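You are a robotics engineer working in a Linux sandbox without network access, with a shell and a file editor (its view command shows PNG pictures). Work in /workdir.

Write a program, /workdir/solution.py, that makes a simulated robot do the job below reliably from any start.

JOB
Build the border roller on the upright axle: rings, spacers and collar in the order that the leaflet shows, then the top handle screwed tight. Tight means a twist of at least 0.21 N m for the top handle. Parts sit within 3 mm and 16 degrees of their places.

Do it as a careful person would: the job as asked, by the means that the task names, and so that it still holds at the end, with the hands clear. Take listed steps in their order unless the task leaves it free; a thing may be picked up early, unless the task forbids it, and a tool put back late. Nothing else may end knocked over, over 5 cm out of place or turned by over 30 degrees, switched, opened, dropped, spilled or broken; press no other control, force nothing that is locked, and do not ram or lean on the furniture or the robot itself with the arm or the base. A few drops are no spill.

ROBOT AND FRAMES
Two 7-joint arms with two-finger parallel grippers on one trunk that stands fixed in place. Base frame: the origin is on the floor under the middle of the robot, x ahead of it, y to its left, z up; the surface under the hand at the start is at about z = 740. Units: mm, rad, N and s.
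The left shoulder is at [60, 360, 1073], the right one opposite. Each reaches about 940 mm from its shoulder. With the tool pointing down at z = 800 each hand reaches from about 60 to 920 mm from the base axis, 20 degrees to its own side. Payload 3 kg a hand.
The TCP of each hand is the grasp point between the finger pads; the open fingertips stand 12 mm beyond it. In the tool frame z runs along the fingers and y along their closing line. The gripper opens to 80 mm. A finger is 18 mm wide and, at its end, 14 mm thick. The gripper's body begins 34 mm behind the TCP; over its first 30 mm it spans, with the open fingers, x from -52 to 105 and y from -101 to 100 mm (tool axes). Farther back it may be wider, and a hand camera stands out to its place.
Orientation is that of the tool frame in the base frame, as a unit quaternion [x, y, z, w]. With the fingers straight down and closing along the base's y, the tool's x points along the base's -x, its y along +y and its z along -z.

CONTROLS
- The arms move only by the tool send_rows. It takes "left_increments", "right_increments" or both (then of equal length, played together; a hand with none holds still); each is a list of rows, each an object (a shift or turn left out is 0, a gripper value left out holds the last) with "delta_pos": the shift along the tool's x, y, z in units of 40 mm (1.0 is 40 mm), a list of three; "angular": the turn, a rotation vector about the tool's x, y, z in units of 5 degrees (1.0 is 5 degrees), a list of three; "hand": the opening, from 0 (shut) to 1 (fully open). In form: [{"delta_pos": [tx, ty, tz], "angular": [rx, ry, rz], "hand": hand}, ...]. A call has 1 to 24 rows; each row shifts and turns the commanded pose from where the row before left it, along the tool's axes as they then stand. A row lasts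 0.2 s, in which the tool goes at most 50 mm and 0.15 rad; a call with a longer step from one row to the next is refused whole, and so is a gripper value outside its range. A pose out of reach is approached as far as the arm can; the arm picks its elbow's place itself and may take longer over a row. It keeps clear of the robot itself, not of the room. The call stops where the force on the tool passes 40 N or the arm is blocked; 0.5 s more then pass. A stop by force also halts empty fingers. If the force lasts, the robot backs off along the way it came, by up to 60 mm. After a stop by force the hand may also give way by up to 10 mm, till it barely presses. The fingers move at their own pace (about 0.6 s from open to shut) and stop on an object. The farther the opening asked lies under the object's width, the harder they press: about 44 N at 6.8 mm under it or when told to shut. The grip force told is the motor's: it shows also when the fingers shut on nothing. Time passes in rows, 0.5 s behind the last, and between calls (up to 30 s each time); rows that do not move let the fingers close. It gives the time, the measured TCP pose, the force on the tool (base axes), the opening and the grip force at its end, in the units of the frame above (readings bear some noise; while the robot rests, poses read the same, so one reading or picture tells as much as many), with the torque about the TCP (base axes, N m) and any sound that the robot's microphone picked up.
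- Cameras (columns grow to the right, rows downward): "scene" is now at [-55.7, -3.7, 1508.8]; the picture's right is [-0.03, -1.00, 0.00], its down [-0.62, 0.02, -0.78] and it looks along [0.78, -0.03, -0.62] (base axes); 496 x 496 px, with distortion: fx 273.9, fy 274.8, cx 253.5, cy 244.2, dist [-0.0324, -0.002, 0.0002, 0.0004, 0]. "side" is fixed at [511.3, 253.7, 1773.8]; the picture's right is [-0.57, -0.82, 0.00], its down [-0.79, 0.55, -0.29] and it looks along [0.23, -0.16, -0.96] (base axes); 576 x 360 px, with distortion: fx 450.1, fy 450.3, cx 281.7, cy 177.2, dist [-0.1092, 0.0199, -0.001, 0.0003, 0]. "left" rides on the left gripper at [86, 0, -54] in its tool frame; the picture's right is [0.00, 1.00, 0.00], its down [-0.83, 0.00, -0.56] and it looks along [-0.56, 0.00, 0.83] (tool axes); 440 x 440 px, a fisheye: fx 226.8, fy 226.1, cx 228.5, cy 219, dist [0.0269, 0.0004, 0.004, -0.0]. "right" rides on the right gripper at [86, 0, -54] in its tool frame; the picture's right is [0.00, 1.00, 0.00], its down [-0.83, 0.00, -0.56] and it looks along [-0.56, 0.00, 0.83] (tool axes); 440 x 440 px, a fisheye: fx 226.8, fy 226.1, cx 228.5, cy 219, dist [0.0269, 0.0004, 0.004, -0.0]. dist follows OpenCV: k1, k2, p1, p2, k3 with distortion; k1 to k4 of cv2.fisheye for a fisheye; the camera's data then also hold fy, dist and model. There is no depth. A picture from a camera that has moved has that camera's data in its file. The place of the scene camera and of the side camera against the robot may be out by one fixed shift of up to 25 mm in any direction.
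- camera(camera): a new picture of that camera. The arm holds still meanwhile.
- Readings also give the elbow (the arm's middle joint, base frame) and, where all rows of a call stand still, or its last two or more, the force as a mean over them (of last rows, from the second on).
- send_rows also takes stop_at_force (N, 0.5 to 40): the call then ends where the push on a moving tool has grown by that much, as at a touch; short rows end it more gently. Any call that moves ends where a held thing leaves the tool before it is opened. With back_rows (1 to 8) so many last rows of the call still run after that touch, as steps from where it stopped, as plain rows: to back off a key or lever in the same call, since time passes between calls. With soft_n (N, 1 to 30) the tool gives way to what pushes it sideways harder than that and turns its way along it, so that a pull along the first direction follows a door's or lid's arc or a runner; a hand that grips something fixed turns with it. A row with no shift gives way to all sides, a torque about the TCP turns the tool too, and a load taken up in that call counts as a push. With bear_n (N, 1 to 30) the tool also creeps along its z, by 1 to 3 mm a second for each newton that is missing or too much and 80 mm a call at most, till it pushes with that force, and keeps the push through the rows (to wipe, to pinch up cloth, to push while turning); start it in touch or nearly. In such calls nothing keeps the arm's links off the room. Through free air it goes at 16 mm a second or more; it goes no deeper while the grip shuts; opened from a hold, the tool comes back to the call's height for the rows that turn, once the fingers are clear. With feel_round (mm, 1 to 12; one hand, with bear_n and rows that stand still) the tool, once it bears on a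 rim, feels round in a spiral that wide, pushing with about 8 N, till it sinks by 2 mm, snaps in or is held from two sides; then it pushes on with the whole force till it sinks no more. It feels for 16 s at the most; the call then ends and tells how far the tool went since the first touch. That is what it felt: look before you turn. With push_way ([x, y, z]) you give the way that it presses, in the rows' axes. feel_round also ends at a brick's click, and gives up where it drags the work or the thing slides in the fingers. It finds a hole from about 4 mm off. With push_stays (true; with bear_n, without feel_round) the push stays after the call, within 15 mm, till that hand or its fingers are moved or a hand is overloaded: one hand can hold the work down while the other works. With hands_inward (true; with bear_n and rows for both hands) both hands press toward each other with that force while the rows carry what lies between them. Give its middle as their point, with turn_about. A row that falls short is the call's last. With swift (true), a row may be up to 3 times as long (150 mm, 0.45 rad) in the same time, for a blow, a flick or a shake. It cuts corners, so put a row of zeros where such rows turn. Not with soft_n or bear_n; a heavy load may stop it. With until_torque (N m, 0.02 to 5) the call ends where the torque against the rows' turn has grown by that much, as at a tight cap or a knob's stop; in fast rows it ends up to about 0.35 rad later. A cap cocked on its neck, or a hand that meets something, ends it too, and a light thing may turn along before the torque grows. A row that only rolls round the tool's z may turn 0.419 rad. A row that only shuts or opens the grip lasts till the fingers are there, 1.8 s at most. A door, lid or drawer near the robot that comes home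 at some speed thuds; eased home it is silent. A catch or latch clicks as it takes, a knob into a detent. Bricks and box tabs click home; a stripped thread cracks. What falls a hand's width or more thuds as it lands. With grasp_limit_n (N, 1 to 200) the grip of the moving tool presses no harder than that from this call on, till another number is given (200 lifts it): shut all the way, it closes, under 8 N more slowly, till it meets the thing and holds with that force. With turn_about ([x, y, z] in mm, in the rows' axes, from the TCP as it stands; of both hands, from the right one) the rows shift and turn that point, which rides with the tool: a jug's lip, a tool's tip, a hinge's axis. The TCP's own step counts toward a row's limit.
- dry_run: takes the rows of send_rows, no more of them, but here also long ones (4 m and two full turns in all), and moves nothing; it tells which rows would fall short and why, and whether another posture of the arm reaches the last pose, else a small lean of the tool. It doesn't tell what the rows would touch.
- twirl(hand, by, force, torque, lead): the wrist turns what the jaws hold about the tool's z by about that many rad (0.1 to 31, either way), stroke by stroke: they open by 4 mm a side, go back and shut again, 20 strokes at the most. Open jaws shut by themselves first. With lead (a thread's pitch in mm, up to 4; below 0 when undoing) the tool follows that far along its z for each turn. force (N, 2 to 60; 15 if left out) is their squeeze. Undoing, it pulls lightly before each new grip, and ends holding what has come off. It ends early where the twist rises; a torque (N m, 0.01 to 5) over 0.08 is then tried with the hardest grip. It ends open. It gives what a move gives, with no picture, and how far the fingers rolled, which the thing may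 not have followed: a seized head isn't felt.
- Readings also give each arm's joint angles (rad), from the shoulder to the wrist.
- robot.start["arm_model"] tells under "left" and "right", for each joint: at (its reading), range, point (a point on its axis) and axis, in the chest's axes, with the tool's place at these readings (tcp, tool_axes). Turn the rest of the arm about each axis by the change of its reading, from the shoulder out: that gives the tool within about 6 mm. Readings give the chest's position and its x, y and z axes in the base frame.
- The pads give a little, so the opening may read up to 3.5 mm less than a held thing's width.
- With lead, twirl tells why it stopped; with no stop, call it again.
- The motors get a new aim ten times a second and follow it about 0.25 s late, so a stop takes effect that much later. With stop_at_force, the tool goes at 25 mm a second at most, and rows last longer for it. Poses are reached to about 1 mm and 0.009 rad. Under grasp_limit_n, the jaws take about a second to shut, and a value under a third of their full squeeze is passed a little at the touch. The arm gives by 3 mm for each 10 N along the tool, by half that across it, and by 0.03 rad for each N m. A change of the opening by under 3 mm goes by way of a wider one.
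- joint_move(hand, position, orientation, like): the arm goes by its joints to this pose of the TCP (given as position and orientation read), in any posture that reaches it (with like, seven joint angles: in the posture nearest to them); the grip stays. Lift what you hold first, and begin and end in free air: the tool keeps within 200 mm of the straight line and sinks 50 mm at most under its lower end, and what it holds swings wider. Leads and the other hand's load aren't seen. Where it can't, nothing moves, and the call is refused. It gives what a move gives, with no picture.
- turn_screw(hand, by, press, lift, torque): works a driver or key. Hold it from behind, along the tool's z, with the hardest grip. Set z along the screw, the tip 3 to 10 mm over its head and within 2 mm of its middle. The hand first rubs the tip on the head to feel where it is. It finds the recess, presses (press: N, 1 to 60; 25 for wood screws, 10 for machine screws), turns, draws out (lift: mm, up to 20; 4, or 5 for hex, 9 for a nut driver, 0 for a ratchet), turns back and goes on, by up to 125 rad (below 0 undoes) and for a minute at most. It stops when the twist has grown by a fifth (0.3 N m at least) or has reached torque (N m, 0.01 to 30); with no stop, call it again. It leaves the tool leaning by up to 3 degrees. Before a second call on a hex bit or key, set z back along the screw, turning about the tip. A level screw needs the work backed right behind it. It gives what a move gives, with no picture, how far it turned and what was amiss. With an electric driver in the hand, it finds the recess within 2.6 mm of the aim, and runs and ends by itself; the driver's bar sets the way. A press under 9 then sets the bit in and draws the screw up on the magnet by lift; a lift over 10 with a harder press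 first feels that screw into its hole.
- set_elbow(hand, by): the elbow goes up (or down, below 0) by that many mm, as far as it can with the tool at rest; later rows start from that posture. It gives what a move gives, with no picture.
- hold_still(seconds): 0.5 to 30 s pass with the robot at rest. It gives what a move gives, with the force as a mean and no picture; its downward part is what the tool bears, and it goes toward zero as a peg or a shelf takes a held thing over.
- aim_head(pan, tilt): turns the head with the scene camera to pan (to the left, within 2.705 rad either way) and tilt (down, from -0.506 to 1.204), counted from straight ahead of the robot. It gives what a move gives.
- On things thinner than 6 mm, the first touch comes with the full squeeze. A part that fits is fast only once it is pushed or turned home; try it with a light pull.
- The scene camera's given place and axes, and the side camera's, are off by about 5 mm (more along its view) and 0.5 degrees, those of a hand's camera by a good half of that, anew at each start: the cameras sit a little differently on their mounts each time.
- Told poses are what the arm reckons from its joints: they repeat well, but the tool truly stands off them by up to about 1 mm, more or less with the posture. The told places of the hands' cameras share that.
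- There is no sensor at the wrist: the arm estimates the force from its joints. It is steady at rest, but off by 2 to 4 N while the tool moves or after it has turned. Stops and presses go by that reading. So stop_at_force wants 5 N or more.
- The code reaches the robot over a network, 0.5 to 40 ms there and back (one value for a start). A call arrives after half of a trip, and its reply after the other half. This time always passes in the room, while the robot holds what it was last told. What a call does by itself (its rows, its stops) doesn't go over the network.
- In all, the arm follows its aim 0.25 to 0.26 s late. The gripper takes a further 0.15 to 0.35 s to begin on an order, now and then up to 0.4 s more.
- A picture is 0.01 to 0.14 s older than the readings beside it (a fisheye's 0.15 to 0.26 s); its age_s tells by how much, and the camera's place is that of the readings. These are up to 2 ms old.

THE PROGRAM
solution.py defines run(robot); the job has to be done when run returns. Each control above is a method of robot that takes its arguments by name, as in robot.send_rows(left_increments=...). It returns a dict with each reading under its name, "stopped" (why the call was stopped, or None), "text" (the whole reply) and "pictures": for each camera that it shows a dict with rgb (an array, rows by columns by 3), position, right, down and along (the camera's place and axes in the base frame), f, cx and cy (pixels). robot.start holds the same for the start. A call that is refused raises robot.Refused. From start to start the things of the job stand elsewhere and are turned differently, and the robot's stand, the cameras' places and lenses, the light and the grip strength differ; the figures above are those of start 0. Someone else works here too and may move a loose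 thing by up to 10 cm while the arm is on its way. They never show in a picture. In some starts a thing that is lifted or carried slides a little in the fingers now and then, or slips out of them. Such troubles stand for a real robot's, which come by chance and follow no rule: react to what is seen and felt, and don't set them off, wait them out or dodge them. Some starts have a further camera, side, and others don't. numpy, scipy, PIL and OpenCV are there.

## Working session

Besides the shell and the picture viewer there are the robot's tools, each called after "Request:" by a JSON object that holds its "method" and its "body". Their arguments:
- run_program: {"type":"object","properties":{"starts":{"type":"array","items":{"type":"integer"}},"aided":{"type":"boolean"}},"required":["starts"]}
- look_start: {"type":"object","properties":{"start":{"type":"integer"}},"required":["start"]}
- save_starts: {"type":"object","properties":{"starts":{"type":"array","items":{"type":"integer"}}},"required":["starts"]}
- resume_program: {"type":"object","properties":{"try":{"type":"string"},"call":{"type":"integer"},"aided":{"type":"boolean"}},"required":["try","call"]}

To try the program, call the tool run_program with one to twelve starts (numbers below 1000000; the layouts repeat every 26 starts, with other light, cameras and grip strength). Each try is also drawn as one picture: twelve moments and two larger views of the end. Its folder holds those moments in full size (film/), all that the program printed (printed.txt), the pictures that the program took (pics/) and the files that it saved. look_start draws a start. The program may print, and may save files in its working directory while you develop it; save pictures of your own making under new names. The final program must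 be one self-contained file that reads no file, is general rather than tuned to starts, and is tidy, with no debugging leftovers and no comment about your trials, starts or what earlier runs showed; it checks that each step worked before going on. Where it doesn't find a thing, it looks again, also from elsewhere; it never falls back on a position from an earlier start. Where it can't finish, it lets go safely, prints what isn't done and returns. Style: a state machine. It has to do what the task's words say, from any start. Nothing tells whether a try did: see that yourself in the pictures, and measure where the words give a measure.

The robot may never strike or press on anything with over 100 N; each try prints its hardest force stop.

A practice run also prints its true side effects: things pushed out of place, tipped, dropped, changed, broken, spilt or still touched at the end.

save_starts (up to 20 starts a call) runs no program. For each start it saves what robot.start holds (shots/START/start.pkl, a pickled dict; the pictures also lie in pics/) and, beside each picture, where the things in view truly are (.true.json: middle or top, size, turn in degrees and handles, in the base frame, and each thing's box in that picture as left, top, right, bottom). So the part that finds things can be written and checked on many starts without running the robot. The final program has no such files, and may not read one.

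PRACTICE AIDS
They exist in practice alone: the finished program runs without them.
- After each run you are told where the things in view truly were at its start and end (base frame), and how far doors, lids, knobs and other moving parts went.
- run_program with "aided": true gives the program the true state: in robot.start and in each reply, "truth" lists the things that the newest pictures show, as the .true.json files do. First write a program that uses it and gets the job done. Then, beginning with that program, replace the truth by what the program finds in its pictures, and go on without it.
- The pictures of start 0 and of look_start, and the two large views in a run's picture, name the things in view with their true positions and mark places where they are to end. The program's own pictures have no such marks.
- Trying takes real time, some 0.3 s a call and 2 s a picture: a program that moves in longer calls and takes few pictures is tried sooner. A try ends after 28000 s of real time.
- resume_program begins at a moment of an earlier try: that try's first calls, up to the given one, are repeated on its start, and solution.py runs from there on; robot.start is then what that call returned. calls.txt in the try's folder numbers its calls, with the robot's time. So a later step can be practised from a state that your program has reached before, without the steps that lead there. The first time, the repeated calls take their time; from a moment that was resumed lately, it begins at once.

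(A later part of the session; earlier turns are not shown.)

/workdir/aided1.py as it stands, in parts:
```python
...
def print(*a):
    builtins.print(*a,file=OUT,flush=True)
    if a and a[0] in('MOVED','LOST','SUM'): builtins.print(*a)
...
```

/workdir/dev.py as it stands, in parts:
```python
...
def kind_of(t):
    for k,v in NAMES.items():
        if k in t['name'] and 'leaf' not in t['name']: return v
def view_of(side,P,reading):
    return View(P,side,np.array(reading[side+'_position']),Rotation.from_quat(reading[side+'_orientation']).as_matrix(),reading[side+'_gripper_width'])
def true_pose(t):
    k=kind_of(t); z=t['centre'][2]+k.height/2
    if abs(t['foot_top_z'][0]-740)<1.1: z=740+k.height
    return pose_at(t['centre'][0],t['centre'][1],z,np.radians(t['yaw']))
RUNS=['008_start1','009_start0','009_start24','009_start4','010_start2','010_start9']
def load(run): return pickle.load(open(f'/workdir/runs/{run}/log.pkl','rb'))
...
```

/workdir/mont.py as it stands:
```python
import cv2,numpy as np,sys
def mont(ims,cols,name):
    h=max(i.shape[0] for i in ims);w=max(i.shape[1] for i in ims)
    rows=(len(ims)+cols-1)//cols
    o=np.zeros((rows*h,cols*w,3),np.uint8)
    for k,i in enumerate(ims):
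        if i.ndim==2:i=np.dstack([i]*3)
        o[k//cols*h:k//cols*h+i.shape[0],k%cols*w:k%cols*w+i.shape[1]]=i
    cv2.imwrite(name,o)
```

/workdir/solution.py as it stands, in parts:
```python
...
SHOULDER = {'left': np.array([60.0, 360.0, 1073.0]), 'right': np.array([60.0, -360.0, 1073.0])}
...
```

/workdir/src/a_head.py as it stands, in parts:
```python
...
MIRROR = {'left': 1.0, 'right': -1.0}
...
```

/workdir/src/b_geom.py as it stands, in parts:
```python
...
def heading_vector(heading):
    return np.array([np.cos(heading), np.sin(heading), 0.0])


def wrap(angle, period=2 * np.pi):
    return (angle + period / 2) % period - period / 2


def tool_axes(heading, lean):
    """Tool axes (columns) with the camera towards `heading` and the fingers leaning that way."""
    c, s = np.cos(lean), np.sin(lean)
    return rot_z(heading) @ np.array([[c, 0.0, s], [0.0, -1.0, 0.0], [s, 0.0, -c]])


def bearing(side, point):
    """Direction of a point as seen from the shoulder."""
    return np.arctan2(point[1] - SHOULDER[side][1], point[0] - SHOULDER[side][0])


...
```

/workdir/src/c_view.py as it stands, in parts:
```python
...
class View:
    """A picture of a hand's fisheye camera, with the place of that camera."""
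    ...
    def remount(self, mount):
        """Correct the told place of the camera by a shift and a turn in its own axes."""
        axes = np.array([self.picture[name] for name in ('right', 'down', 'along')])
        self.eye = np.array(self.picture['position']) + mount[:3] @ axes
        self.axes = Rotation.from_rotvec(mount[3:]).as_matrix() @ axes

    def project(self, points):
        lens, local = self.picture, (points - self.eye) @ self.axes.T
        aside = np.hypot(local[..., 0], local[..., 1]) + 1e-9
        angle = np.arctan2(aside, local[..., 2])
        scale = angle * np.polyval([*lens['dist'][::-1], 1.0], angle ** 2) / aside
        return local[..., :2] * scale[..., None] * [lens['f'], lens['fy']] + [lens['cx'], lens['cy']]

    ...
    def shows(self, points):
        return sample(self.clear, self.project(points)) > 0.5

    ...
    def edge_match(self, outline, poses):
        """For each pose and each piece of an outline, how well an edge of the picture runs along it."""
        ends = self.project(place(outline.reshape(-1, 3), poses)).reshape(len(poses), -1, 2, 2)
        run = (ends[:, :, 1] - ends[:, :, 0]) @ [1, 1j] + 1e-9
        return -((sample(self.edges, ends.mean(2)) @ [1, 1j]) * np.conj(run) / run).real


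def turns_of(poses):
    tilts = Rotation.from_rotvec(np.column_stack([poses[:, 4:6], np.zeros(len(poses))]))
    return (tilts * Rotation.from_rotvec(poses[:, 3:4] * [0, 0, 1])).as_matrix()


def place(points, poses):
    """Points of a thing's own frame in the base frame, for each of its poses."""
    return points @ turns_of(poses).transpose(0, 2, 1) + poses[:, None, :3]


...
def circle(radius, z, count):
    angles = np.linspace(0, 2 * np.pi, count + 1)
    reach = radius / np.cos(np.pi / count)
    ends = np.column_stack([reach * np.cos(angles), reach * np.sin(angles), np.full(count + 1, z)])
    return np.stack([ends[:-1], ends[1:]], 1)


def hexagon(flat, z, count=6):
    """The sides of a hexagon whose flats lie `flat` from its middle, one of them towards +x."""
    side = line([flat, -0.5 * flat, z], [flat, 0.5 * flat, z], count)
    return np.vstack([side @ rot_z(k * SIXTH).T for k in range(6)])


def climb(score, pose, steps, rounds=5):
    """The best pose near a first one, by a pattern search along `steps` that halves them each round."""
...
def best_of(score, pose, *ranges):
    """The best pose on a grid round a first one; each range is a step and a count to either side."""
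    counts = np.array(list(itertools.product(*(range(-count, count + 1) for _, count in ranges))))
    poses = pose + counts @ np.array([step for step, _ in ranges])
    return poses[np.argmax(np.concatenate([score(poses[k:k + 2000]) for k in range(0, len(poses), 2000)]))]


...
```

View /workdir/v/a.png

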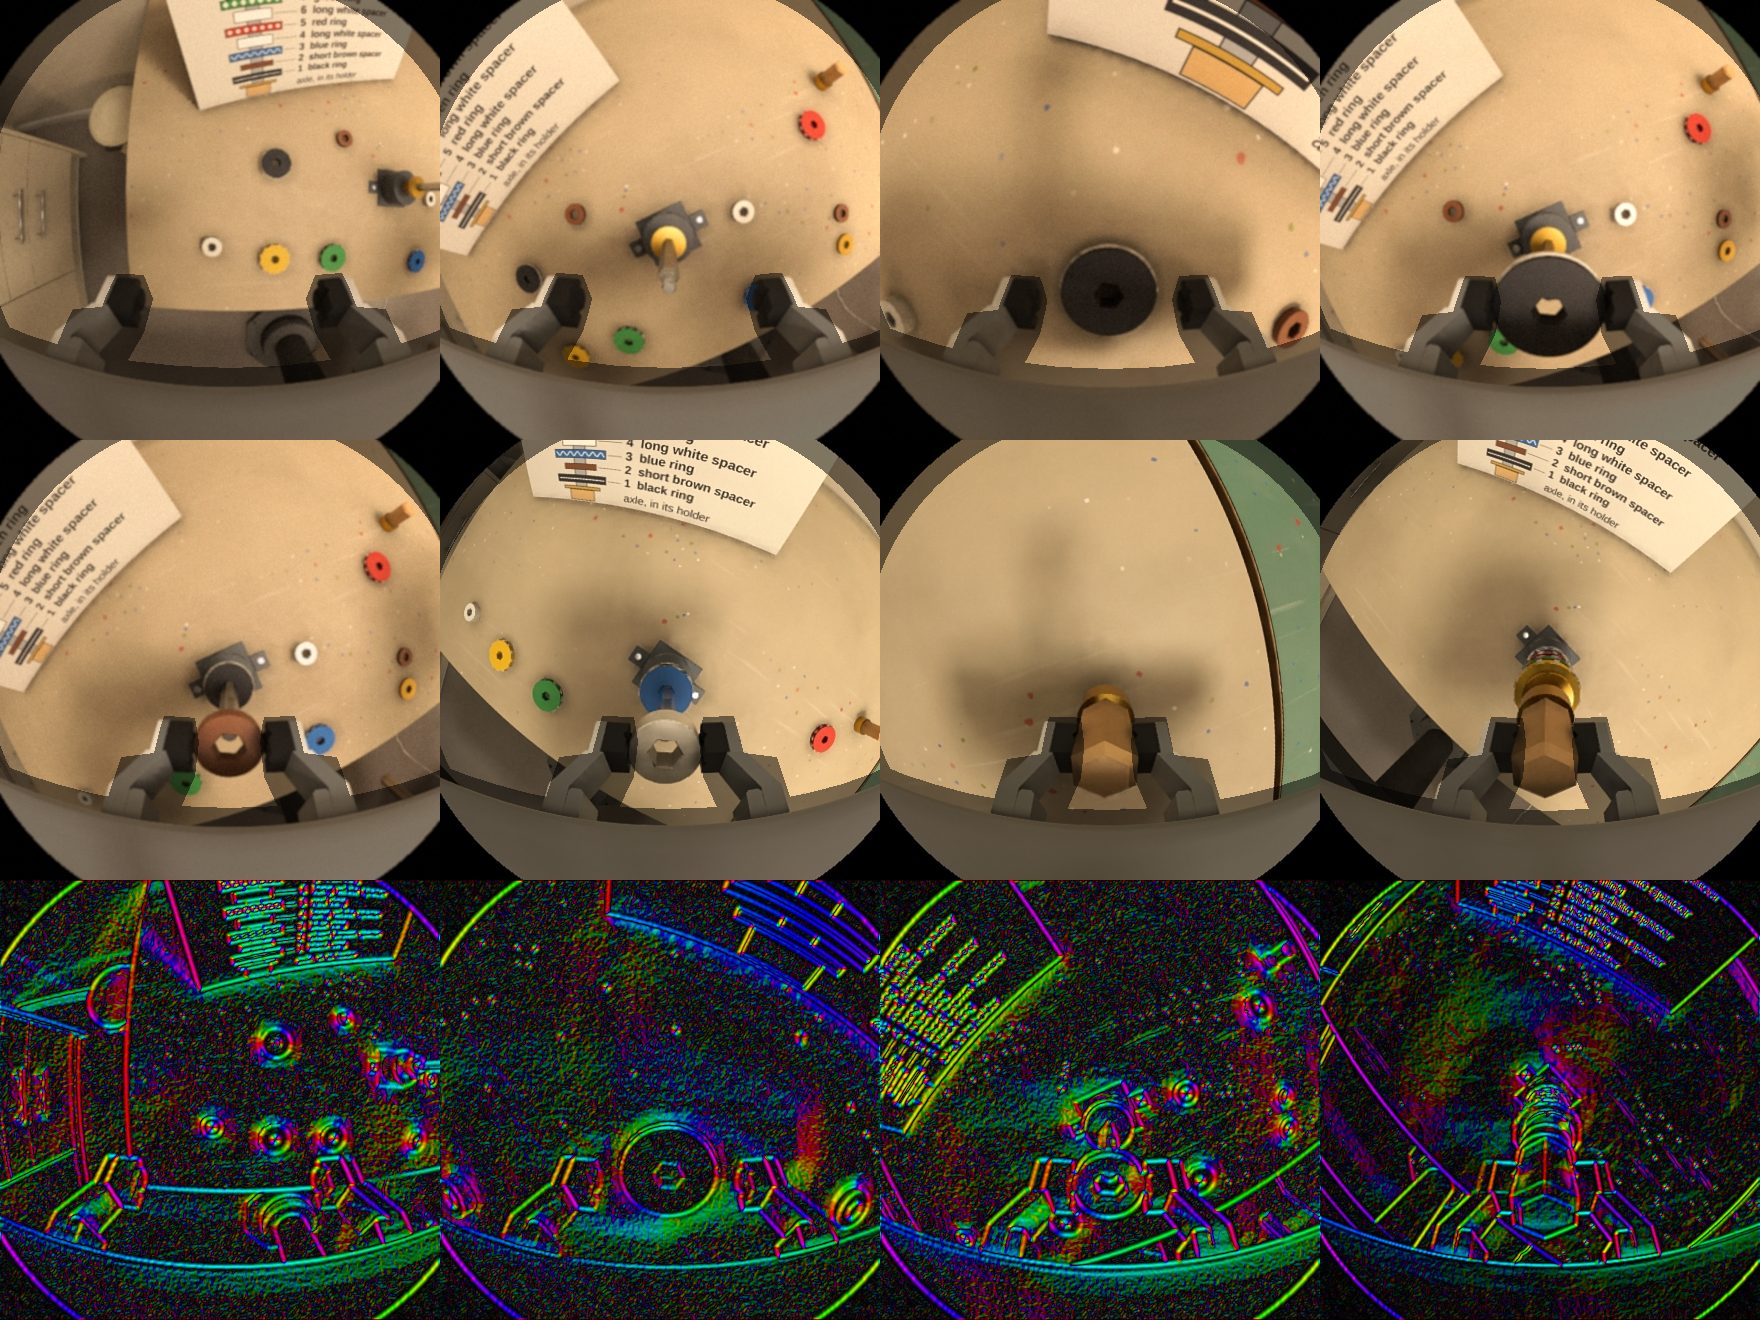

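```bash
cd /workdir && cat > src/d_parts.py <<'E'


# ---------------------------------------------------------------- rings, spacers and collar

def disc_outline(kind, eye, pose):
    """The edges of a disc that can be seen from `eye`: all of its upper face and some of its lower."""
    eye = (eye - pose[:3]) @ turns_of(pose[None])[0]

    def off_axis(pieces):
        middles = pieces.mean(1)
        through = middles + (eye - middles) * kind.height / (eye[2] + kind.height)
        return np.hypot(through[:, 0], through[:, 1])

    foot, bore = circle(kind.radius, -kind.height, 24), hexagon(BORE, -kind.height, 3)
    return np.vstack([circle(kind.radius, 0, 60), hexagon(BORE, 0),
                      foot[off_axis(foot) > kind.radius + 1], bore[off_axis(bore) < BORE - 0.7]])


def fit_disc(view, kind, pose, reach=5.0, loose=()):
    """The pose of a disc near a first one and how well it fits; `loose` adds steps to x, y and yaw."""
    rims = np.vstack([circle(kind.radius, 0, 36), circle(1.05 * BORE, 0, 12)])
    pixel = np.linalg.norm(pose[:3] - view.eye) / view.picture['f']
    count = int(np.ceil(reach / pixel))
    pose = best_of(lambda poses: view.edge_match(rims, poses).mean(1), pose,
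                   (pixel * ALONG_X, count), (pixel * ALONG_Y, count))
    steps = [pixel * ALONG_X, pixel * ALONG_Y, *loose]
    pose, _ = climb(lambda poses: view.edge_match(rims, poses).mean(1), pose, steps, 2)
    pose = best_of(lambda poses: view.edge_match(hexagon(BORE, 0), poses).mean(1), pose,
                   (SIXTH / 15 * YAW, 7), (0.5 * pixel * ALONG_X, 1), (0.5 * pixel * ALONG_Y, 1))
    outline = disc_outline(kind, view.eye, pose)
    return climb(lambda poses: view.edge_match(outline, poses).mean(1), pose, np.array([*steps, 0.1 * YAW]) / 2, 4)
E
cat > t1.py <<'E'
from dev import *
import pickle
out={}
for run in RUNS:
    L=load(run); obs=[]
    for i,l in enumerate(L):
        if l[0] not in('start','survey','axle','hover','near'): continue
        v=view_of(l[1],l[2],l[3])
        for t in l[4]:
            k=kind_of(t)
            if k in (None,HANDLE) or t['centre'][2]>760 or t['tilt']>3: continue
            p=true_pose(t); d=p[:3]-v.eye
            if np.hypot(*d[:2])>1.2*-d[2] or not v.shows(place(circle(k.radius,0,12)[:,0],p[None])).all(): continue
            q,s=fit_disc(v,k,p+0.3*YAW,7)
            obs.append(dict(i=i,tag=l[0],side=l[1],kind=k.name,true=p,fit=q,score=s,px=v.project(q[:3]),dist=np.linalg.norm(d)))
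    out[run]=obs; print(run,len(obs),flush=True)
pickle.dump(out,open('v/obs.pkl','wb'))
E
time python3 t1.py
cat > t2.py <<'E'
from dev import *
out=pickle.load(open('v/obs.pkl','rb')); M={}
for run in RUNS:
    L=load(run)
    for side in SHOULDER:
        O=[o for o in out[run] if o['side']==side and o['score']>0.3]
        V={i:view_of(L[i][1],L[i][2],L[i][3]) for i in {o['i'] for o in O}}
        def res(m):
            for v in V.values(): v.remount(m)
            return np.concatenate([(V[o['i']].project(o['true'][:3])-o['px'])*o['dist']/227 for o in O])
        r=least_squares(res,np.zeros(6),loss='soft_l1',f_scale=0.7,x_scale=[1,1,1,.003,.003,.003]); M[run,side]=r.x
        e=np.linalg.norm(res(r.x).reshape(-1,2),axis=1)
        print(run,side,len(O),r.x[:3],np.degrees(r.x[3:]),'res mm med/90/max',np.percentile(e,[50,90,100]))
    for tag in('hover','near'):
        O=[o for o in out[run] if o['tag']==tag and o['dist']<(190 if tag=='hover' else 135)]
        print('   yaw',tag,np.round([np.degrees(wrap(o['fit'][3]-o['true'][3],SIXTH)) for o in O],1))
pickle.dump(M,open('v/mounts.pkl','wb'))
E
python3 t2.py
```

```text
008_start1 89
009_start0 93
009_start24 114
009_start4 99
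010_start2 96
010_start9 92
008_start1 left 50 [-3.18 -1.23 -5.74] [ 0.24 -0.23  0.47] res mm med/90/max [1.28 3.24 5.11]
008_start1 right 39 [0.69 0.98 1.77] [ 0.36 -0.14  0.21] res mm med/90/max [0.95 2.16 4.18]
   yaw hover [ 1.2  1.5 -0.3]
   yaw near [-1.4  2.6 -1. ]
009_start0 left 39 [ 0.8  -4.12  0.09] [ 0.27 -0.17 -0.09] res mm med/90/max [1.44 2.7  3.59]
009_start0 right 53 [-0.36 -3.03  0.06] [ 0.09 -0.05  0.23] res mm med/90/max [1.03 1.9  6.52]
   yaw hover [ 1.2  0.4 -2.8 -1.3 -5.3  0.5 -1.7]
   yaw near [ 0.1  0.8  0.4  1.5 -2.   3.7]
009_start24 left 50 [ 1.01 -0.63  3.  ] [ 0.31 -0.42 -0.07] res mm med/90/max [1.12 2.23 3.51]
009_start24 right 62 [0.52 1.92 8.81] [ 0.24 -0.06 -0.22] res mm med/90/max [0.94 2.74 5.43]
   yaw hover [-1.4 -1.7 -0.7  1.2  1.9  1.2  0.5 -0.2  0.5  1.5  0.5 -0.9  1.9  4.4  0.5]
   yaw near [-1.   0.8 -0.2  0.8  0.8 -1.3  0.8  1.2 -0.6  1.2  4.1  3.  -0.6  0.1]
009_start4 left 45 [-4.2   0.71 -1.07] [ 0.41 -0.06 -0.25] res mm med/90/max [1.4  3.17 4.36]
009_start4 right 54 [ 0.71 -3.52  1.35] [ 0.4  -0.15 -0.1 ] res mm med/90/max [1.46 2.88 5.19]
   yaw hover [ 3.7  2.6 -1.3 -0.2 -0.3  1.5 -1.   1.5 -1.3  0.1  1.9]
   yaw near [ 2.6  0.5 -0.7 -0.2  0.4  0.5 -3.5  0.1 -2.8]
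010_start2 left 44 [-0.34  2.28  6.03] [ 0.34 -0.18  0.3 ] res mm med/90/max [0.82 1.71 4.75]
010_start2 right 52 [1.49 0.29 2.14] [ 0.43 -0.31  0.14] res mm med/90/max [1.09 2.55 5.56]
   yaw hover [-1.7 -0.2 -1.  -3.5  1.2 -1.   0.5  0.8 -1.  -1.7 -0.7]
   yaw near [-1.7 -2.8 -1.   1.5  3.  -1.3  2.6  1.2  0.8  0.1 -0.7]
010_start9 left 42 [ 0.49 -3.35 -1.97] [ 0.24 -0.37  0.24] res mm med/90/max [0.68 1.56 1.99]
010_start9 right 49 [1.91 0.1  4.03] [0.15 0.11 0.45] res mm med/90/max [1.13 4.59 5.91]
   yaw hover [ 0.1  2.3 -0.2 -1.   4.1  0.8 -2.1  3.  -2.5 -3.2 -1.  -1.7  0.8  2.3]
   yaw near [-1.7  1.2  1.9 -1.4 -1.3 -1.4 -2.4 -2.4  0.8 -1.4 -0.2 -1.3]
real	0m9.316s
user	0m8.990s
sys	0m0.393s
```

```bash
cd /workdir && cat > t3.py <<'E'
from dev import *
out=pickle.load(open('v/obs.pkl','rb')); M=pickle.load(open('v/mounts.pkl','rb'))
for run in ['009_start4','010_start2']:
    L=load(run)
    for side in SHOULDER:
        O=[o for o in out[run] if o['side']==side]
        for i in sorted({o['i'] for o in O})[:14]:
            v=view_of(L[i][1],L[i][2],L[i][3]); v.remount(M[run,side]); s=''
            for o in O:
                if o['i']==i:
                    r=o['px']-v.project(o['true'][:3]); s+=f" ({o['px'][0]:.0f},{o['px'][1]:.0f}|{r[0]:.1f},{r[1]:.1f}|{o['score']:.2f})"
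            print(side[0],i,L[i][0],L[i][2]['age_s'],s)
E
python3 t3.py; grep -n "camera" runs/010_start2/calls.txt | head -5; sed -n 1,14p runs/010_start2/calls.txt | cut -c1-150
```

```text
l 0 start 0.225  (222,241|-1.2,1.6|0.70)
l 1 survey 0.216  (280,99|0.2,-2.1|0.58) (422,223|0.5,-1.1|0.73) (281,158|0.5,-2.0|0.75) (341,157|0.5,-1.6|0.68) (348,89|0.7,-1.8|0.59) (337,203|0.1,-1.6|0.66)
l 2 survey 0.223  (289,207|1.1,-1.8|0.56) (286,277|0.7,-1.1|0.73) (364,184|1.0,-1.2|0.63)
l 3 survey 0.208  (148,227|-0.3,0.1|0.58) (354,244|-0.5,0.2|0.57) (330,164|-1.2,0.3|0.71) (356,213|-1.0,0.2|0.72) (219,274|-0.9,-0.1|0.75) (224,192|-0.6,0.8|0.62) (223,325|-0.9,-0.2|0.77)
l 4 axle 0.233  (85,257|-0.2,-0.4|0.68) (317,214|-0.7,0.3|0.59) (270,113|-1.4,0.3|0.67) (315,174|-1.1,0.4|0.72) (166,287|-1.1,-0.3|0.47) (143,194|-0.1,0.2|0.66) (188,333|-1.2,-0.0|0.71)
l 5 axle 0.213  (111,121|0.6,0.4|0.58) (297,269|0.2,1.0|0.59) (244,323|0.3,0.4|0.75) (84,185|0.5,0.3|0.71) (343,174|0.0,0.0|0.68) (325,243|0.0,0.4|0.75) (146,206|0.1,0.3|0.63) (204,126|0.4,1.1|0.66) (125,253|-0.1,-0.0|0.70)
l 12 hover 0.209  (233,266|0.6,0.2|0.65) (391,270|0.8,0.3|0.75)
l 13 near 0.218  (237,290|0.4,-0.7|0.61)
l 19 hover 0.209  (234,271|-0.0,-0.3|0.56)
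l 20 near 0.218  (236,291|-0.6,-0.1|0.51)
l 67 hover 0.23  (233,259|0.1,-1.1|0.63) (253,343|-0.8,-1.2|0.70)
l 68 near 0.239  (234,289|-0.5,-0.6|0.57)
l 81 hover 0.225  (243,99|2.7,1.8|0.78) (234,267|1.8,1.4|0.70)
l 82 near 0.211  (249,60|1.0,1.7|0.76) (237,292|0.4,-0.1|0.68)
r 6 start 0.222  (254,241|-0.7,0.0|0.56) (277,189|-1.1,-0.4|0.73) (243,261|-0.8,-0.0|0.67) (359,238|-0.2,-0.6|0.66) (374,207|-0.3,-0.7|0.71) (137,195|-1.1,0.1|0.69)
r 7 survey 0.222  (109,159|0.4,-0.3|0.58) (92,227|0.6,-0.7|0.73) (117,77|-0.3,-0.6|0.69) (119,128|0.2,-0.4|0.72) (236,222|0.2,-0.9|0.84)
r 8 survey 0.229  (101,270|-1.6,0.1|0.58) (100,172|-2.1,-1.1|0.69) (108,238|-1.5,-0.6|0.72) (235,339|-0.7,0.4|0.67)
r 9 survey 0.203  (67,188|0.1,0.1|0.56) (228,273|0.4,0.4|0.67) (193,342|0.5,0.7|0.69) (50,237|0.4,0.2|0.66) (245,180|0.4,-0.6|0.67) (247,241|0.7,-0.1|0.80) (93,245|0.0,0.3|0.61) (131,179|1.8,1.8|0.49) (80,288|0.0,0.3|0.69)
r 10 axle 0.202  (112,129|0.0,1.6|0.58) (293,292|-0.0,1.5|0.61) (235,345|0.2,1.4|0.77) (81,191|0.3,1.2|0.73) (344,196|-0.4,0.2|0.70) (141,218|-0.5,1.1|0.56) (205,140|-0.4,1.8|0.66)
r 11 axle 0.21  (82,237|1.2,-1.9|0.62) (315,207|1.6,1.1|0.57) (275,102|1.7,0.3|0.68) (316,167|1.4,0.8|0.72) (161,271|0.4,-0.7|0.57) (142,177|2.1,-0.8|0.62) (181,315|-0.3,-0.7|0.68)
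r 26 hover 0.205  (108,160|-0.7,0.1|0.70) (226,271|-0.3,-0.1|0.78) (70,115|-0.9,0.5|0.76)
r 27 near 0.214  (70,146|0.9,-2.3|0.73) (226,298|0.3,-2.8|0.73)
r 33 hover 0.228  (255,323|1.3,1.0|0.59) (109,179|-0.1,0.9|0.73) (227,266|1.0,0.6|0.79)
r 34 near 0.203  (66,178|-1.8,-0.9|0.73) (227,301|0.0,-0.6|0.73)
r 48 hover 0.229  (226,284|-1.2,-2.0|0.71)
r 49 near 0.215  (224,301|-2.8,-1.7|0.68)
r 74 hover 0.21  (228,273|0.1,0.4|0.49)
r 75 near 0.218  (225,298|-1.1,0.3|0.54)
l 1 survey 0.172  (276,162|-0.0,0.1|0.60) (417,261|0.1,-0.2|0.69) (212,247|0.3,0.6|0.79) (431,199|-0.1,-0.3|0.62) (334,258|0.2,-0.0|0.68) (345,138|0.5,0.0|0.58) (275,259|0.3,0.2|0.71)
l 2 survey 0.179  (280,253|1.1,-0.3|0.59) (212,336|0.8,-0.6|0.73) (355,217|1.2,-0.9|0.60) (275,345|0.4,-0.8|0.71)
l 3 survey 0.181  (156,268|-0.0,0.2|0.60) (426,277|-1.9,0.3|0.47) (413,206|0.2,-0.1|0.72) (361,258|-0.1,0.5|0.40) (229,225|0.2,0.2|0.65) (429,304|0.3,0.3|0.62)
l 4 axle 0.173  (87,279|0.6,0.7|0.62) (403,213|-0.3,0.0|0.62) (373,124|-0.7,0.5|0.72) (304,211|-0.3,0.3|0.75) (188,342|0.0,0.5|0.64) (134,214|1.0,0.3|0.58) (406,244|-0.0,0.3|0.67)
l 5 axle 0.181  (93,136|-0.4,-0.2|0.58) (236,321|-0.7,-0.4|0.68) (28,194|-0.3,-0.4|0.65) (391,255|-0.7,-0.0|0.74) (290,257|-0.9,-0.7|0.73) (180,131|-0.2,-0.0|0.61) (65,228|-0.5,-0.8|0.72)
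l 12 hover 0.171  (229,266|-0.3,1.0|0.59) (49,296|0.3,0.8|0.67)
l 13 near 0.189  (229,296|0.8,1.8|0.45)
l 19 hover 0.182  (229,266|-0.2,0.1|0.60)
l 20 near 0.167  (232,291|1.2,-0.6|0.45)
l 47 hover 0.169  (229,268|-0.8,0.1|0.77)
l 48 near 0.178  (227,294|-0.1,-1.1|0.50)
l 54 hover 0.168  (229,265|-0.7,-0.4|0.65) (179,126|-0.2,-0.5|0.70)
l 55 near 0.163  (227,294|-0.5,-0.5|0.53) (158,98|0.5,0.0|0.57)
l 68 hover 0.182  (227,265|-0.8,-1.2|0.70)
r 6 start 0.206  (208,156|0.1,-0.2|0.60) (307,134|-0.1,-0.1|0.73) (206,221|-0.4,0.2|0.69) (287,194|0.0,0.0|0.70) (391,153|0.4,0.1|0.66) (358,228|0.1,0.0|0.40) (421,159|0.3,-0.0|0.74) (212,129|-0.3,0.1|0.77)
r 7 survey 0.224  (191,240|0.1,-1.4|0.68) (92,265|-0.0,-0.8|0.73) (195,145|-0.2,-1.5|0.72) (98,192|-0.2,-1.2|0.75) (186,271|0.3,-0.8|0.69)
r 8 survey 0.232  (188,329|-0.5,-1.0|0.61) (190,235|-0.5,-1.4|0.71) (89,276|-1.0,-1.5|0.76) (184,356|-0.1,-0.7|0.63)
r 9 survey 0.223  (46,220|-1.0,1.4|0.62) (296,347|-0.3,0.8|0.56) (314,256|-0.6,0.3|0.68) (200,284|-1.2,0.6|0.83) (103,206|1.2,2.5|0.48) (29,294|-0.7,1.2|0.74)
r 10 axle 0.218  (96,146|0.3,0.5|0.62) (230,341|-0.1,-0.1|0.77) (27,198|0.3,0.3|0.69) (389,277|-0.3,-0.2|0.74) (287,278|-0.5,-0.5|0.76) (183,147|0.7,0.9|0.60) (61,236|0.2,-0.2|0.75)
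r 11 axle 0.219  (86,257|0.3,0.8|0.63) (398,209|0.5,-0.1|0.65) (377,119|0.3,-0.1|0.73) (301,200|0.1,0.1|0.74) (182,321|0.1,0.9|0.62) (134,195|-0.1,0.1|0.56) (399,240|0.8,0.2|0.71)
r 26 hover 0.206  (296,40|-1.9,0.4|0.75) (225,268|-0.9,1.9|0.76) (97,147|-2.6,1.7|0.75) (345,82|-0.7,0.2|0.78)
r 27 near 0.231  (225,294|1.8,0.0|0.73) (57,129|0.7,-0.0|0.78)
r 33 hover 0.213  (226,266|0.8,-1.9|0.78)
r 34 near 0.222  (226,296|1.3,-0.1|0.71)
r 40 hover 0.207  (226,267|0.5,0.5|0.71)
r 41 near 0.215  (224,296|1.3,1.1|0.68)
r 61 hover 0.21  (225,258|-0.8,-0.4|0.60) (245,318|0.1,-1.1|0.66)
r 62 near 0.218  (223,289|0.9,-0.1|0.63)
1:1 0.0 s camera
6:6 9.5 s camera
8:8 11.0 s camera
10:10 13.7 s camera
13:13 16.9 s camera
1 0.0 s camera
2 1.8 s send_rows
3 7.1 s send_rows
4 7.8 s send_rows
5 9.5 s send_rows
6 9.5 s camera
7 11.0 s send_rows
8 11.0 s camera
9 13.7 s send_rows
10 13.7 s camera
11 16.0 s send_rows
12 16.9 s send_rows
13 16.9 s camera
14 19.0 s send_rows
```

```bash
cd /workdir && cat > src/f_arm.py <<'E'


# ---------------------------------------------------------------- the arms

class Arm:
    """One arm. Rows count from the commanded pose, so that is what `point` and `axes` keep."""

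    def __init__(self, robot, side):
        self.robot, self.side, self.mirror, self.reading = robot, side, MIRROR[side], robot.start
        self.mount = np.zeros(6)
        self.heading = bearing(side, self.told('position')) + self.mirror * (self.told('joint angles')[6] + np.pi)
        self.adopt()

    def told(self, name):
        return np.array(self.reading[f'{self.side}_{name}'])

    def measured(self):
        return self.told('position'), Rotation.from_quat(self.told('orientation')).as_matrix()

    @property
    def width(self):
        return float(self.told('gripper_width'))

    def adopt(self):
        """Take the measured pose for the commanded one, as the robot does after a stop."""
        self.point, self.axes = self.measured()
        self.heading += wrap(np.arctan2(self.axes[0, 1], -self.axes[1, 1]) - self.heading)
        self.lean = np.arctan2(self.axes[2, 0], -self.axes[2, 2])

    def send(self, rows, **options):
        self.reading = self.robot.send_rows(**{self.side + '_increments': rows}, **options)
        return not self.reading['stopped']

    def move(self, point=None, heading=None, lean=None, opening=None, step=40.0, turn=0.14, free=True, **stops):
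        """Go in a straight line and tell whether the hand got there; `free` means it ends touching nothing."""
        start = np.array([*self.point, self.heading, self.lean])
        goal = np.array([*(self.point if point is None else point), self.heading if heading is None else heading,
                         self.lean if lean is None else lean])
        count = int(np.ceil(max(1, np.linalg.norm((goal - start)[:3]) / step, np.hypot(*(goal - start)[3:]) / turn)))
        for leg in np.array_split(np.linspace(start, goal, count + 1)[1:], -(-count // 24)):
            rows = []
            for pose in leg:
                axes = tool_axes(*pose[3:])
                rows.append({'delta_pos': ((pose[:3] - self.point) @ self.axes / 40).tolist(),
                             'angular': (Rotation.from_matrix(self.axes.T @ axes).as_rotvec(degrees=True) / 5).tolist()})
                self.point, self.axes, self.heading, self.lean = pose[:3], axes, *pose[3:]
            if opening is not None:
                rows[0]['hand'] = opening / 80
            if not self.send(rows, **stops) or (free and np.linalg.norm(self.told('position') - self.point) > 4):
                self.adopt()
                return False
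        if free:
            self.point = (self.point + self.told('position')) / 2
        return True

    def grip(self, opening):
        self.send([{'hand': opening / 80}])

    def look(self):
        self.reading = self.robot.hold_still(seconds=0.5)
        view = View(self.robot.camera(camera=self.side)['pictures'][self.side], self.side, *self.measured(), self.width)
        view.remount(self.mount)
        return view
E
cat > devtail.py <<'E'


import pickle, traceback, time as _time
np.set_printoptions(precision=1, suppress=True, linewidth=220)
_OUT = open('out.txt', 'w')
_LOG = []
def note(*a):
    print(*a, file=_OUT, flush=True)
class _Spy:
    def __init__(s, robot):
        s.robot, s.start, s.last, s.n = robot, robot.start, robot.start, 0
    def __getattr__(s, name):
        def call(**k):
            r = getattr(s.robot, name)(**k); s.n += 1
            if name == 'camera':
                _LOG.append((s.n, k['camera'], r['pictures'][k['camera']], {a: b for a, b in s.last.items() if a not in ('pictures', 'text', 'truth')}, r.get('truth'), None))
                note(f'#{s.n} picture {len(_LOG)-1}', k['camera'])
            elif 'time_s' in r:
                s.last = r
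                for side in SHOULDER:
                    if side + '_increments' in k or k.get('hand') == side:
                        R = Rotation.from_quat(r[side + '_orientation']).as_matrix()
                        note(f"#{s.n} t{r['time_s']} {side[0]} n{len(k.get(side+'_increments', []))}", np.array(r[side + '_position']), 'h%.0f l%.0f' % (np.degrees(np.arctan2(R[0, 1], -R[1, 1])), np.degrees(np.arctan2(R[2, 0], -R[2, 2]))),
                             'F', r[side + '_force'], 'Tz', r[side + '_wrist_torque'][2], 'w', r[side + '_gripper_width'], (r['stopped'] or '')[:90], r.get('heard') or '')
            return r
        return call
_run = run
def run(robot):
    try:
        _run(_Spy(robot))
    finally:
        pickle.dump(_LOG, open('log.pkl', 'wb'))
        note('cpu', _time.process_time())
E
cat > e5.py <<'E'


def run(robot):
    rad = np.radians
    for side in SHOULDER:
        A = Arm(robot, side); m = A.mirror; a = np.array([777, 10, 0.]); b = bearing(side, a)
        h180 = A.heading
        for j, (p, h, l) in enumerate([([690, m*260, 1040], h180, 0), ([690, m*260, 1040], m*rad(90), 0), ([720, m*300, 1030], 0, rad(34)),
                        ([830, m*280, 1020], 0, rad(45)), ([740, m*110, 1030], b, rad(34)), (a+[0,0,985]-40*heading_vector(b+m*0.2), b+m*0.2, rad(30)),
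                        (a+[0,0,985]-40*heading_vector(b+m*0.7), b+m*0.7, rad(30)), ([740, m*400, 1020], 0, rad(20))]):
            A.move(p, h, l)
            note('err', A.told('position')-p, np.degrees(Rotation.from_matrix(A.measured()[1]@A.axes.T).as_rotvec()))
            if j in (2, 5): robot.camera(camera=side)
            if j < 7: A.look()
            if j in (2, 5): A.look()
E
cat src/a_head.py src/b_geom.py src/c_view.py src/f_arm.py e5.py devtail.py > solution.py
```

```text
(no output)
```

Request:
{"method": "run_program", "body": {"starts": [3,5,6,7,8,10,11,12], "aided": true}}

```text
start 3: the program ran to its end; ended at 50 s after 56 calls; force stops 0; side effects: none; picture: runs/013_start3/film.png
truly, at the start (base frame, mm): line pattern ring middle [822.0, 282.0, 746.0], turned -102.0 degrees; short spacer middle [643.0, -250.0, 744.0], turned -45.0 degrees; wave pattern ring middle [669.0, -21.0, 746.0], turned -49.0 degrees; long spacer middle [712.0, 230.0, 747.0], turned -19.0 degrees; dot pattern ring middle [798.0, -228.0, 746.0], turned 12.0 degrees; long spacer middle [770.0, -89.0, 747.0], turned -33.0 degrees; diamond pattern ring middle [739.0, 151.0, 746.0], turned 1.0 degrees; short spacer middle [878.0, 143.0, 744.0], turned 4.0 degrees; bar pattern ring middle [633.0, 288.0, 746.0], turned 71.0 degrees; brass collar middle [642.0, -334.0, 744.0], turned 70.0 degrees; top handle middle [916.0, -210.0, 773.0], turned 118.0 degrees; roller axle middle [777.0, 10.0, 845.0], turned -90.0 degrees
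truly, at the end (base frame, mm): line pattern ring middle [822.0, 282.0, 746.0], turned -102.0 degrees; short spacer middle [643.0, -250.0, 744.0], turned -45.0 degrees; wave pattern ring middle [669.0, -21.0, 746.0], turned -49.0 degrees; long spacer middle [712.0, 230.0, 747.0], turned -19.0 degrees; dot pattern ring middle [798.0, -228.0, 746.0], turned 12.0 degrees; long spacer middle [770.0, -89.0, 747.0], turned -33.0 degrees; diamond pattern ring middle [739.0, 151.0, 746.0], turned 1.0 degrees; short spacer middle [878.0, 143.0, 744.0], turned 4.0 degrees; bar pattern ring middle [633.0, 288.0, 746.0], turned 71.0 degrees; brass collar middle [642.0, -334.0, 744.0], turned 70.0 degrees; top handle middle [916.0, -210.0, 773.0], turned 118.0 degrees; short bar middle [747.0, -597.0, 756.0], turned 0.0 degrees; long bar middle [747.0, -649.0, 756.0], turned 0.0 degrees; bar rest middle [747.0, -675.0, 746.0], turned -90.0 degrees; short bar middle [747.0, -701.0, 756.0], turned 0.0 degrees; roller axle middle [777.0, 10.0, 845.0], turned -90.0 degrees

start 5: the program ran to its end; ended at 54 s after 56 calls; force stops 0; side effects: none; picture: runs/013_start5/film.png
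truly, at the start (base frame, mm): line pattern ring middle [804.0, 267.0, 746.0], turned -98.0 degrees; short spacer middle [746.0, -289.0, 744.0], turned -55.0 degrees; wave pattern ring middle [744.0, -183.0, 746.0], turned -92.0 degrees; long spacer middle [693.0, 386.0, 747.0], turned -64.0 degrees; dot pattern ring middle [819.0, -265.0, 746.0], turned -9.0 degrees; long spacer middle [777.0, -83.0, 747.0], turned 7.0 degrees; diamond pattern ring middle [617.0, 114.0, 746.0], turned 51.0 degrees; short spacer middle [833.0, 145.0, 744.0], turned 45.0 degrees; bar pattern ring middle [697.0, 218.0, 746.0], turned 12.0 degrees; brass collar middle [673.0, -311.0, 744.0], turned 26.0 degrees; top handle middle [888.0, -352.0, 773.0], turned 82.0 degrees; roller axle middle [777.0, 10.0, 845.0], turned -90.0 degrees
truly, at the end (base frame, mm): line pattern ring middle [804.0, 267.0, 746.0], turned -98.0 degrees; short spacer middle [746.0, -289.0, 744.0], turned -55.0 degrees; wave pattern ring middle [744.0, -183.0, 746.0], turned -92.0 degrees; long spacer middle [693.0, 386.0, 747.0], turned -64.0 degrees; dot pattern ring middle [819.0, -265.0, 746.0], turned -9.0 degrees; long spacer middle [777.0, -83.0, 747.0], turned 7.0 degrees; diamond pattern ring middle [617.0, 114.0, 746.0], turned 51.0 degrees; short spacer middle [833.0, 145.0, 744.0], turned 45.0 degrees; bar pattern ring middle [697.0, 218.0, 746.0], turned 12.0 degrees; brass collar middle [673.0, -311.0, 744.0], turned 26.0 degrees; top handle middle [888.0, -352.0, 773.0], turned 82.0 degrees; short bar middle [747.0, -597.0, 756.0], turned 0.0 degrees; long bar middle [747.0, -649.0, 756.0], turned 0.0 degrees; bar rest middle [747.0, -675.0, 746.0], turned -90.0 degrees; short bar middle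 [747.0, -701.0, 756.0], turned 0.0 degrees; border roller leaflet middle [1015.0, 119.0, 873.0], turned -77.0 degrees

start 6: the program ran to its end; ended at 49 s after 56 calls; force stops 0; side effects: none; picture: runs/013_start6/film.png
truly, at the start (base frame, mm): line pattern ring middle [804.0, 265.0, 746.0], turned -110.0 degrees; short spacer middle [648.0, -169.0, 744.0], turned -39.0 degrees; wave pattern ring middle [729.0, -143.0, 746.0], turned -53.0 degrees; long spacer middle [718.0, 304.0, 747.0], turned -15.0 degrees; dot pattern ring middle [811.0, -205.0, 746.0], turned 12.0 degrees; long spacer middle [810.0, -127.0, 747.0], turned 2.0 degrees; diamond pattern ring middle [740.0, 122.0, 746.0], turned 29.0 degrees; short spacer middle [813.0, 189.0, 744.0], turned 18.0 degrees; bar pattern ring middle [691.0, 229.0, 746.0], turned 31.0 degrees; brass collar middle [625.0, -297.0, 744.0], turned 60.0 degrees; top handle middle [798.0, -358.0, 773.0], turned 104.0 degrees
truly, at the end (base frame, mm): line pattern ring middle [804.0, 265.0, 746.0], turned -110.0 degrees; short spacer middle [648.0, -169.0, 744.0], turned -39.0 degrees; wave pattern ring middle [729.0, -143.0, 746.0], turned -53.0 degrees; long spacer middle [718.0, 304.0, 747.0], turned -15.0 degrees; dot pattern ring middle [811.0, -205.0, 746.0], turned 12.0 degrees; long spacer middle [810.0, -127.0, 747.0], turned 2.0 degrees; diamond pattern ring middle [740.0, 122.0, 746.0], turned 29.0 degrees; short spacer middle [813.0, 189.0, 744.0], turned 18.0 degrees; bar pattern ring middle [691.0, 229.0, 746.0], turned 31.0 degrees; brass collar middle [625.0, -297.0, 744.0], turned 60.0 degrees; top handle middle [798.0, -358.0, 773.0], turned 104.0 degrees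; short bar middle [747.0, -597.0, 756.0], turned 0.0 degrees; long bar middle [747.0, -649.0, 756.0], turned 0.0 degrees; border roller leaflet middle [1031.0, 243.0, 873.0], turned -107.0 degrees; bar rest middle [747.0, -675.0, 746.0], turned -90.0 degrees; short bar middle [747.0, -701.0, 756.0], turned 0.0 degrees

start 7: the program ran to its end; ended at 51 s after 56 calls; force stops 0; side effects: none; picture: runs/013_start7/film.png
truly, at the start (base frame, mm): line pattern ring middle [797.0, 272.0, 746.0], turned -86.0 degrees; short spacer middle [816.0, -259.0, 744.0], turned -68.0 degrees; wave pattern ring middle [666.0, -60.0, 746.0], turned -58.0 degrees; long spacer middle [835.0, 362.0, 747.0], turned -44.0 degrees; dot pattern ring middle [702.0, -176.0, 746.0], turned -8.0 degrees; long spacer middle [747.0, -111.0, 747.0], turned -7.0 degrees; diamond pattern ring middle [626.0, 107.0, 746.0], turned -23.0 degrees; short spacer middle [706.0, 94.0, 744.0], turned 20.0 degrees; bar pattern ring middle [649.0, 275.0, 746.0], turned 47.0 degrees; brass collar middle [665.0, -375.0, 744.0], turned 77.0 degrees; top handle middle [906.0, -322.0, 773.0], turned 124.0 degrees; roller axle middle [777.0, 10.0, 845.0], turned -90.0 degrees
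truly, at the end (base frame, mm): line pattern ring middle [797.0, 272.0, 746.0], turned -86.0 degrees; short spacer middle [816.0, -259.0, 744.0], turned -68.0 degrees; wave pattern ring middle [666.0, -60.0, 746.0], turned -58.0 degrees; long spacer middle [835.0, 362.0, 747.0], turned -44.0 degrees; dot pattern ring middle [702.0, -176.0, 746.0], turned -8.0 degrees; long spacer middle [747.0, -111.0, 747.0], turned -7.0 degrees; diamond pattern ring middle [626.0, 107.0, 746.0], turned -23.0 degrees; short spacer middle [706.0, 94.0, 744.0], turned 20.0 degrees; bar pattern ring middle [649.0, 275.0, 746.0], turned 47.0 degrees; brass collar middle [665.0, -375.0, 744.0], turned 77.0 degrees; top handle middle [906.0, -322.0, 773.0], turned 124.0 degrees; short bar middle [747.0, -597.0, 756.0], turned 0.0 degrees; long bar middle [747.0, -649.0, 756.0], turned 0.0 degrees; bar rest middle [747.0, -675.0, 746.0], turned -90.0 degrees; short bar middle [747.0, -701.0, 756.0], turned 0.0 degrees; border roller leaflet middle [1011.0, 157.0, 873.0], turned -99.0 degrees

start 8: the program ran to its end; ended at 53 s after 56 calls; force stops 0; side effects: none; picture: runs/013_start8/film.png
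truly, at the start (base frame, mm): line pattern ring middle [822.0, 270.0, 746.0], turned -76.0 degrees; short spacer middle [698.0, -267.0, 744.0], turned -101.0 degrees; wave pattern ring middle [719.0, -133.0, 746.0], turned -24.0 degrees; long spacer middle [892.0, 364.0, 747.0], turned -4.0 degrees; dot pattern ring middle [796.0, -232.0, 746.0], turned 10.0 degrees; long spacer middle [882.0, -90.0, 747.0], turned -9.0 degrees; diamond pattern ring middle [736.0, 173.0, 746.0], turned 49.0 degrees; short spacer middle [860.0, 173.0, 744.0], turned 19.0 degrees; bar pattern ring middle [736.0, 262.0, 746.0], turned 62.0 degrees; brass collar middle [704.0, -388.0, 744.0], turned 60.0 degrees; top handle middle [807.0, -318.0, 773.0], turned 124.0 degrees; roller axle middle [777.0, 10.0, 845.0], turned -90.0 degrees
truly, at the end (base frame, mm): line pattern ring middle [822.0, 270.0, 746.0], turned -76.0 degrees; short spacer middle [698.0, -267.0, 744.0], turned -101.0 degrees; wave pattern ring middle [719.0, -133.0, 746.0], turned -24.0 degrees; long spacer middle [892.0, 364.0, 747.0], turned -4.0 degrees; dot pattern ring middle [796.0, -232.0, 746.0], turned 10.0 degrees; long spacer middle [882.0, -90.0, 747.0], turned -9.0 degrees; diamond pattern ring middle [736.0, 173.0, 746.0], turned 49.0 degrees; short spacer middle [860.0, 173.0, 744.0], turned 19.0 degrees; bar pattern ring middle [736.0, 262.0, 746.0], turned 62.0 degrees; brass collar middle [704.0, -388.0, 744.0], turned 60.0 degrees; top handle middle [807.0, -318.0, 773.0], turned 124.0 degrees; short bar middle [747.0, -597.0, 756.0], turned 0.0 degrees; long bar middle [747.0, -649.0, 756.0], turned 0.0 degrees; bar rest middle [747.0, -675.0, 746.0], turned -90.0 degrees; border roller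 leaflet middle [1036.0, 213.0, 873.0], turned -93.0 degrees; short bar middle [747.0, -701.0, 756.0], turned 0.0 degrees

start 10: the program ran to its end; ended at 53 s after 56 calls; force stops 0; side effects: none; picture: runs/013_start10/film.png
truly, at the start (base frame, mm): line pattern ring middle [838.0, 279.0, 746.0], turned -91.0 degrees; short spacer middle [639.0, -197.0, 744.0], turned -74.0 degrees; wave pattern ring middle [689.0, -99.0, 746.0], turned -48.0 degrees; long spacer middle [771.0, 280.0, 747.0], turned -46.0 degrees; dot pattern ring middle [865.0, -225.0, 746.0], turned -43.0 degrees; long spacer middle [819.0, -151.0, 747.0], turned 24.0 degrees; diamond pattern ring middle [634.0, 42.0, 746.0], turned -3.0 degrees; short spacer middle [811.0, 171.0, 744.0], turned -2.0 degrees; bar pattern ring middle [668.0, 200.0, 746.0], turned 71.0 degrees; brass collar middle [653.0, -267.0, 744.0], turned 41.0 degrees; top handle middle [681.0, -339.0, 773.0], turned 81.0 degrees; roller axle middle [777.0, 10.0, 845.0], turned -90.0 degrees
truly, at the end (base frame, mm): line pattern ring middle [838.0, 279.0, 746.0], turned -91.0 degrees; short spacer middle [639.0, -197.0, 744.0], turned -74.0 degrees; wave pattern ring middle [689.0, -99.0, 746.0], turned -48.0 degrees; long spacer middle [771.0, 280.0, 747.0], turned -46.0 degrees; dot pattern ring middle [865.0, -225.0, 746.0], turned -43.0 degrees; long spacer middle [819.0, -151.0, 747.0], turned 24.0 degrees; diamond pattern ring middle [634.0, 42.0, 746.0], turned -3.0 degrees; short spacer middle [811.0, 171.0, 744.0], turned -2.0 degrees; bar pattern ring middle [668.0, 200.0, 746.0], turned 71.0 degrees; brass collar middle [653.0, -267.0, 744.0], turned 41.0 degrees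; top handle middle [681.0, -339.0, 773.0], turned 81.0 degrees; short bar middle [747.0, -597.0, 756.0], turned 0.0 degrees; long bar middle [747.0, -649.0, 756.0], turned 0.0 degrees; bar rest middle [747.0, -675.0, 746.0], turned -90.0 degrees; short bar middle [747.0, -701.0, 756.0], turned 0.0 degrees; border roller leaflet middle [1051.0, 151.0, 873.0], turned -76.0 degrees

start 11: the program ran to its end; ended at 52 s after 56 calls; force stops 0; side effects: none; picture: runs/013_start11/film.png
truly, at the start (base frame, mm): line pattern ring middle [850.0, 290.0, 746.0], turned -102.0 degrees; short spacer middle [778.0, -123.0, 744.0], turned -91.0 degrees; wave pattern ring middle [662.0, -50.0, 746.0], turned -71.0 degrees; long spacer middle [674.0, 277.0, 747.0], turned -67.0 degrees; dot pattern ring middle [804.0, -218.0, 746.0], turned -55.0 degrees; long spacer middle [697.0, -167.0, 747.0], turned -27.0 degrees; diamond pattern ring middle [656.0, 170.0, 746.0], turned 35.0 degrees; short spacer middle [881.0, 149.0, 744.0], turned 38.0 degrees; bar pattern ring middle [756.0, 256.0, 746.0], turned 29.0 degrees; brass collar middle [611.0, -344.0, 744.0], turned 26.0 degrees; top handle middle [811.0, -342.0, 773.0], turned 65.0 degrees
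truly, at the end (base frame, mm): line pattern ring middle [850.0, 290.0, 746.0], turned -102.0 degrees; short spacer middle [778.0, -123.0, 744.0], turned -91.0 degrees; wave pattern ring middle [662.0, -50.0, 746.0], turned -71.0 degrees; long spacer middle [674.0, 277.0, 747.0], turned -67.0 degrees; dot pattern ring middle [804.0, -218.0, 746.0], turned -55.0 degrees; long spacer middle [697.0, -167.0, 747.0], turned -27.0 degrees; diamond pattern ring middle [656.0, 170.0, 746.0], turned 35.0 degrees; short spacer middle [881.0, 149.0, 744.0], turned 38.0 degrees; bar pattern ring middle [756.0, 256.0, 746.0], turned 29.0 degrees; brass collar middle [611.0, -344.0, 744.0], turned 26.0 degrees; top handle middle [811.0, -342.0, 773.0], turned 65.0 degrees; short bar middle [747.0, -597.0, 756.0], turned 0.0 degrees; long bar middle [747.0, -649.0, 756.0], turned 0.0 degrees; bar rest middle [747.0, -675.0, 746.0], turned -90.0 degrees; short bar middle [747.0, -701.0, 756.0], turned 0.0 degrees; border roller leaflet middle [1038.0, 203.0, 873.0], turned -96.0 degrees

start 12: the program ran to its end; ended at 53 s after 56 calls; force stops 0; side effects: none; picture: runs/013_start12/film.png
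truly, at the start (base frame, mm): line pattern ring middle [813.0, 263.0, 746.0], turned -63.0 degrees; short spacer middle [645.0, -171.0, 744.0], turned -51.0 degrees; wave pattern ring middle [745.0, -134.0, 746.0], turned -63.0 degrees; long spacer middle [678.0, 369.0, 747.0], turned -76.0 degrees; dot pattern ring middle [831.0, -251.0, 746.0], turned -29.0 degrees; long spacer middle [819.0, -169.0, 747.0], turned -35.0 degrees; diamond pattern ring middle [638.0, 33.0, 746.0], turned 11.0 degrees; short spacer middle [858.0, 133.0, 744.0], turned 56.0 degrees; bar pattern ring middle [726.0, 241.0, 746.0], turned 32.0 degrees; brass collar middle [642.0, -258.0, 744.0], turned 65.0 degrees; top handle middle [836.0, -375.0, 773.0], turned 118.0 degrees; roller axle middle [777.0, 10.0, 845.0], turned -90.0 degrees
truly, at the end (base frame, mm): line pattern ring middle [813.0, 263.0, 746.0], turned -63.0 degrees; short spacer middle [645.0, -171.0, 744.0], turned -51.0 degrees; wave pattern ring middle [745.0, -134.0, 746.0], turned -63.0 degrees; long spacer middle [678.0, 369.0, 747.0], turned -76.0 degrees; dot pattern ring middle [831.0, -251.0, 746.0], turned -29.0 degrees; long spacer middle [819.0, -169.0, 747.0], turned -35.0 degrees; diamond pattern ring middle [638.0, 33.0, 746.0], turned 11.0 degrees; short spacer middle [858.0, 133.0, 744.0], turned 56.0 degrees; bar pattern ring middle [726.0, 241.0, 746.0], turned 32.0 degrees; brass collar middle [642.0, -258.0, 744.0], turned 65.0 degrees; top handle middle [836.0, -375.0, 773.0], turned 118.0 degrees; short bar middle [747.0, -597.0, 756.0], turned 0.0 degrees; long bar middle [747.0, -649.0, 756.0], turned 0.0 degrees; bar rest middle [747.0, -675.0, 746.0], turned -90.0 degrees; short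 bar middle [747.0, -701.0, 756.0], turned 0.0 degrees; border roller leaflet middle [1038.0, 196.0, 873.0], turned -98.0 degrees
```

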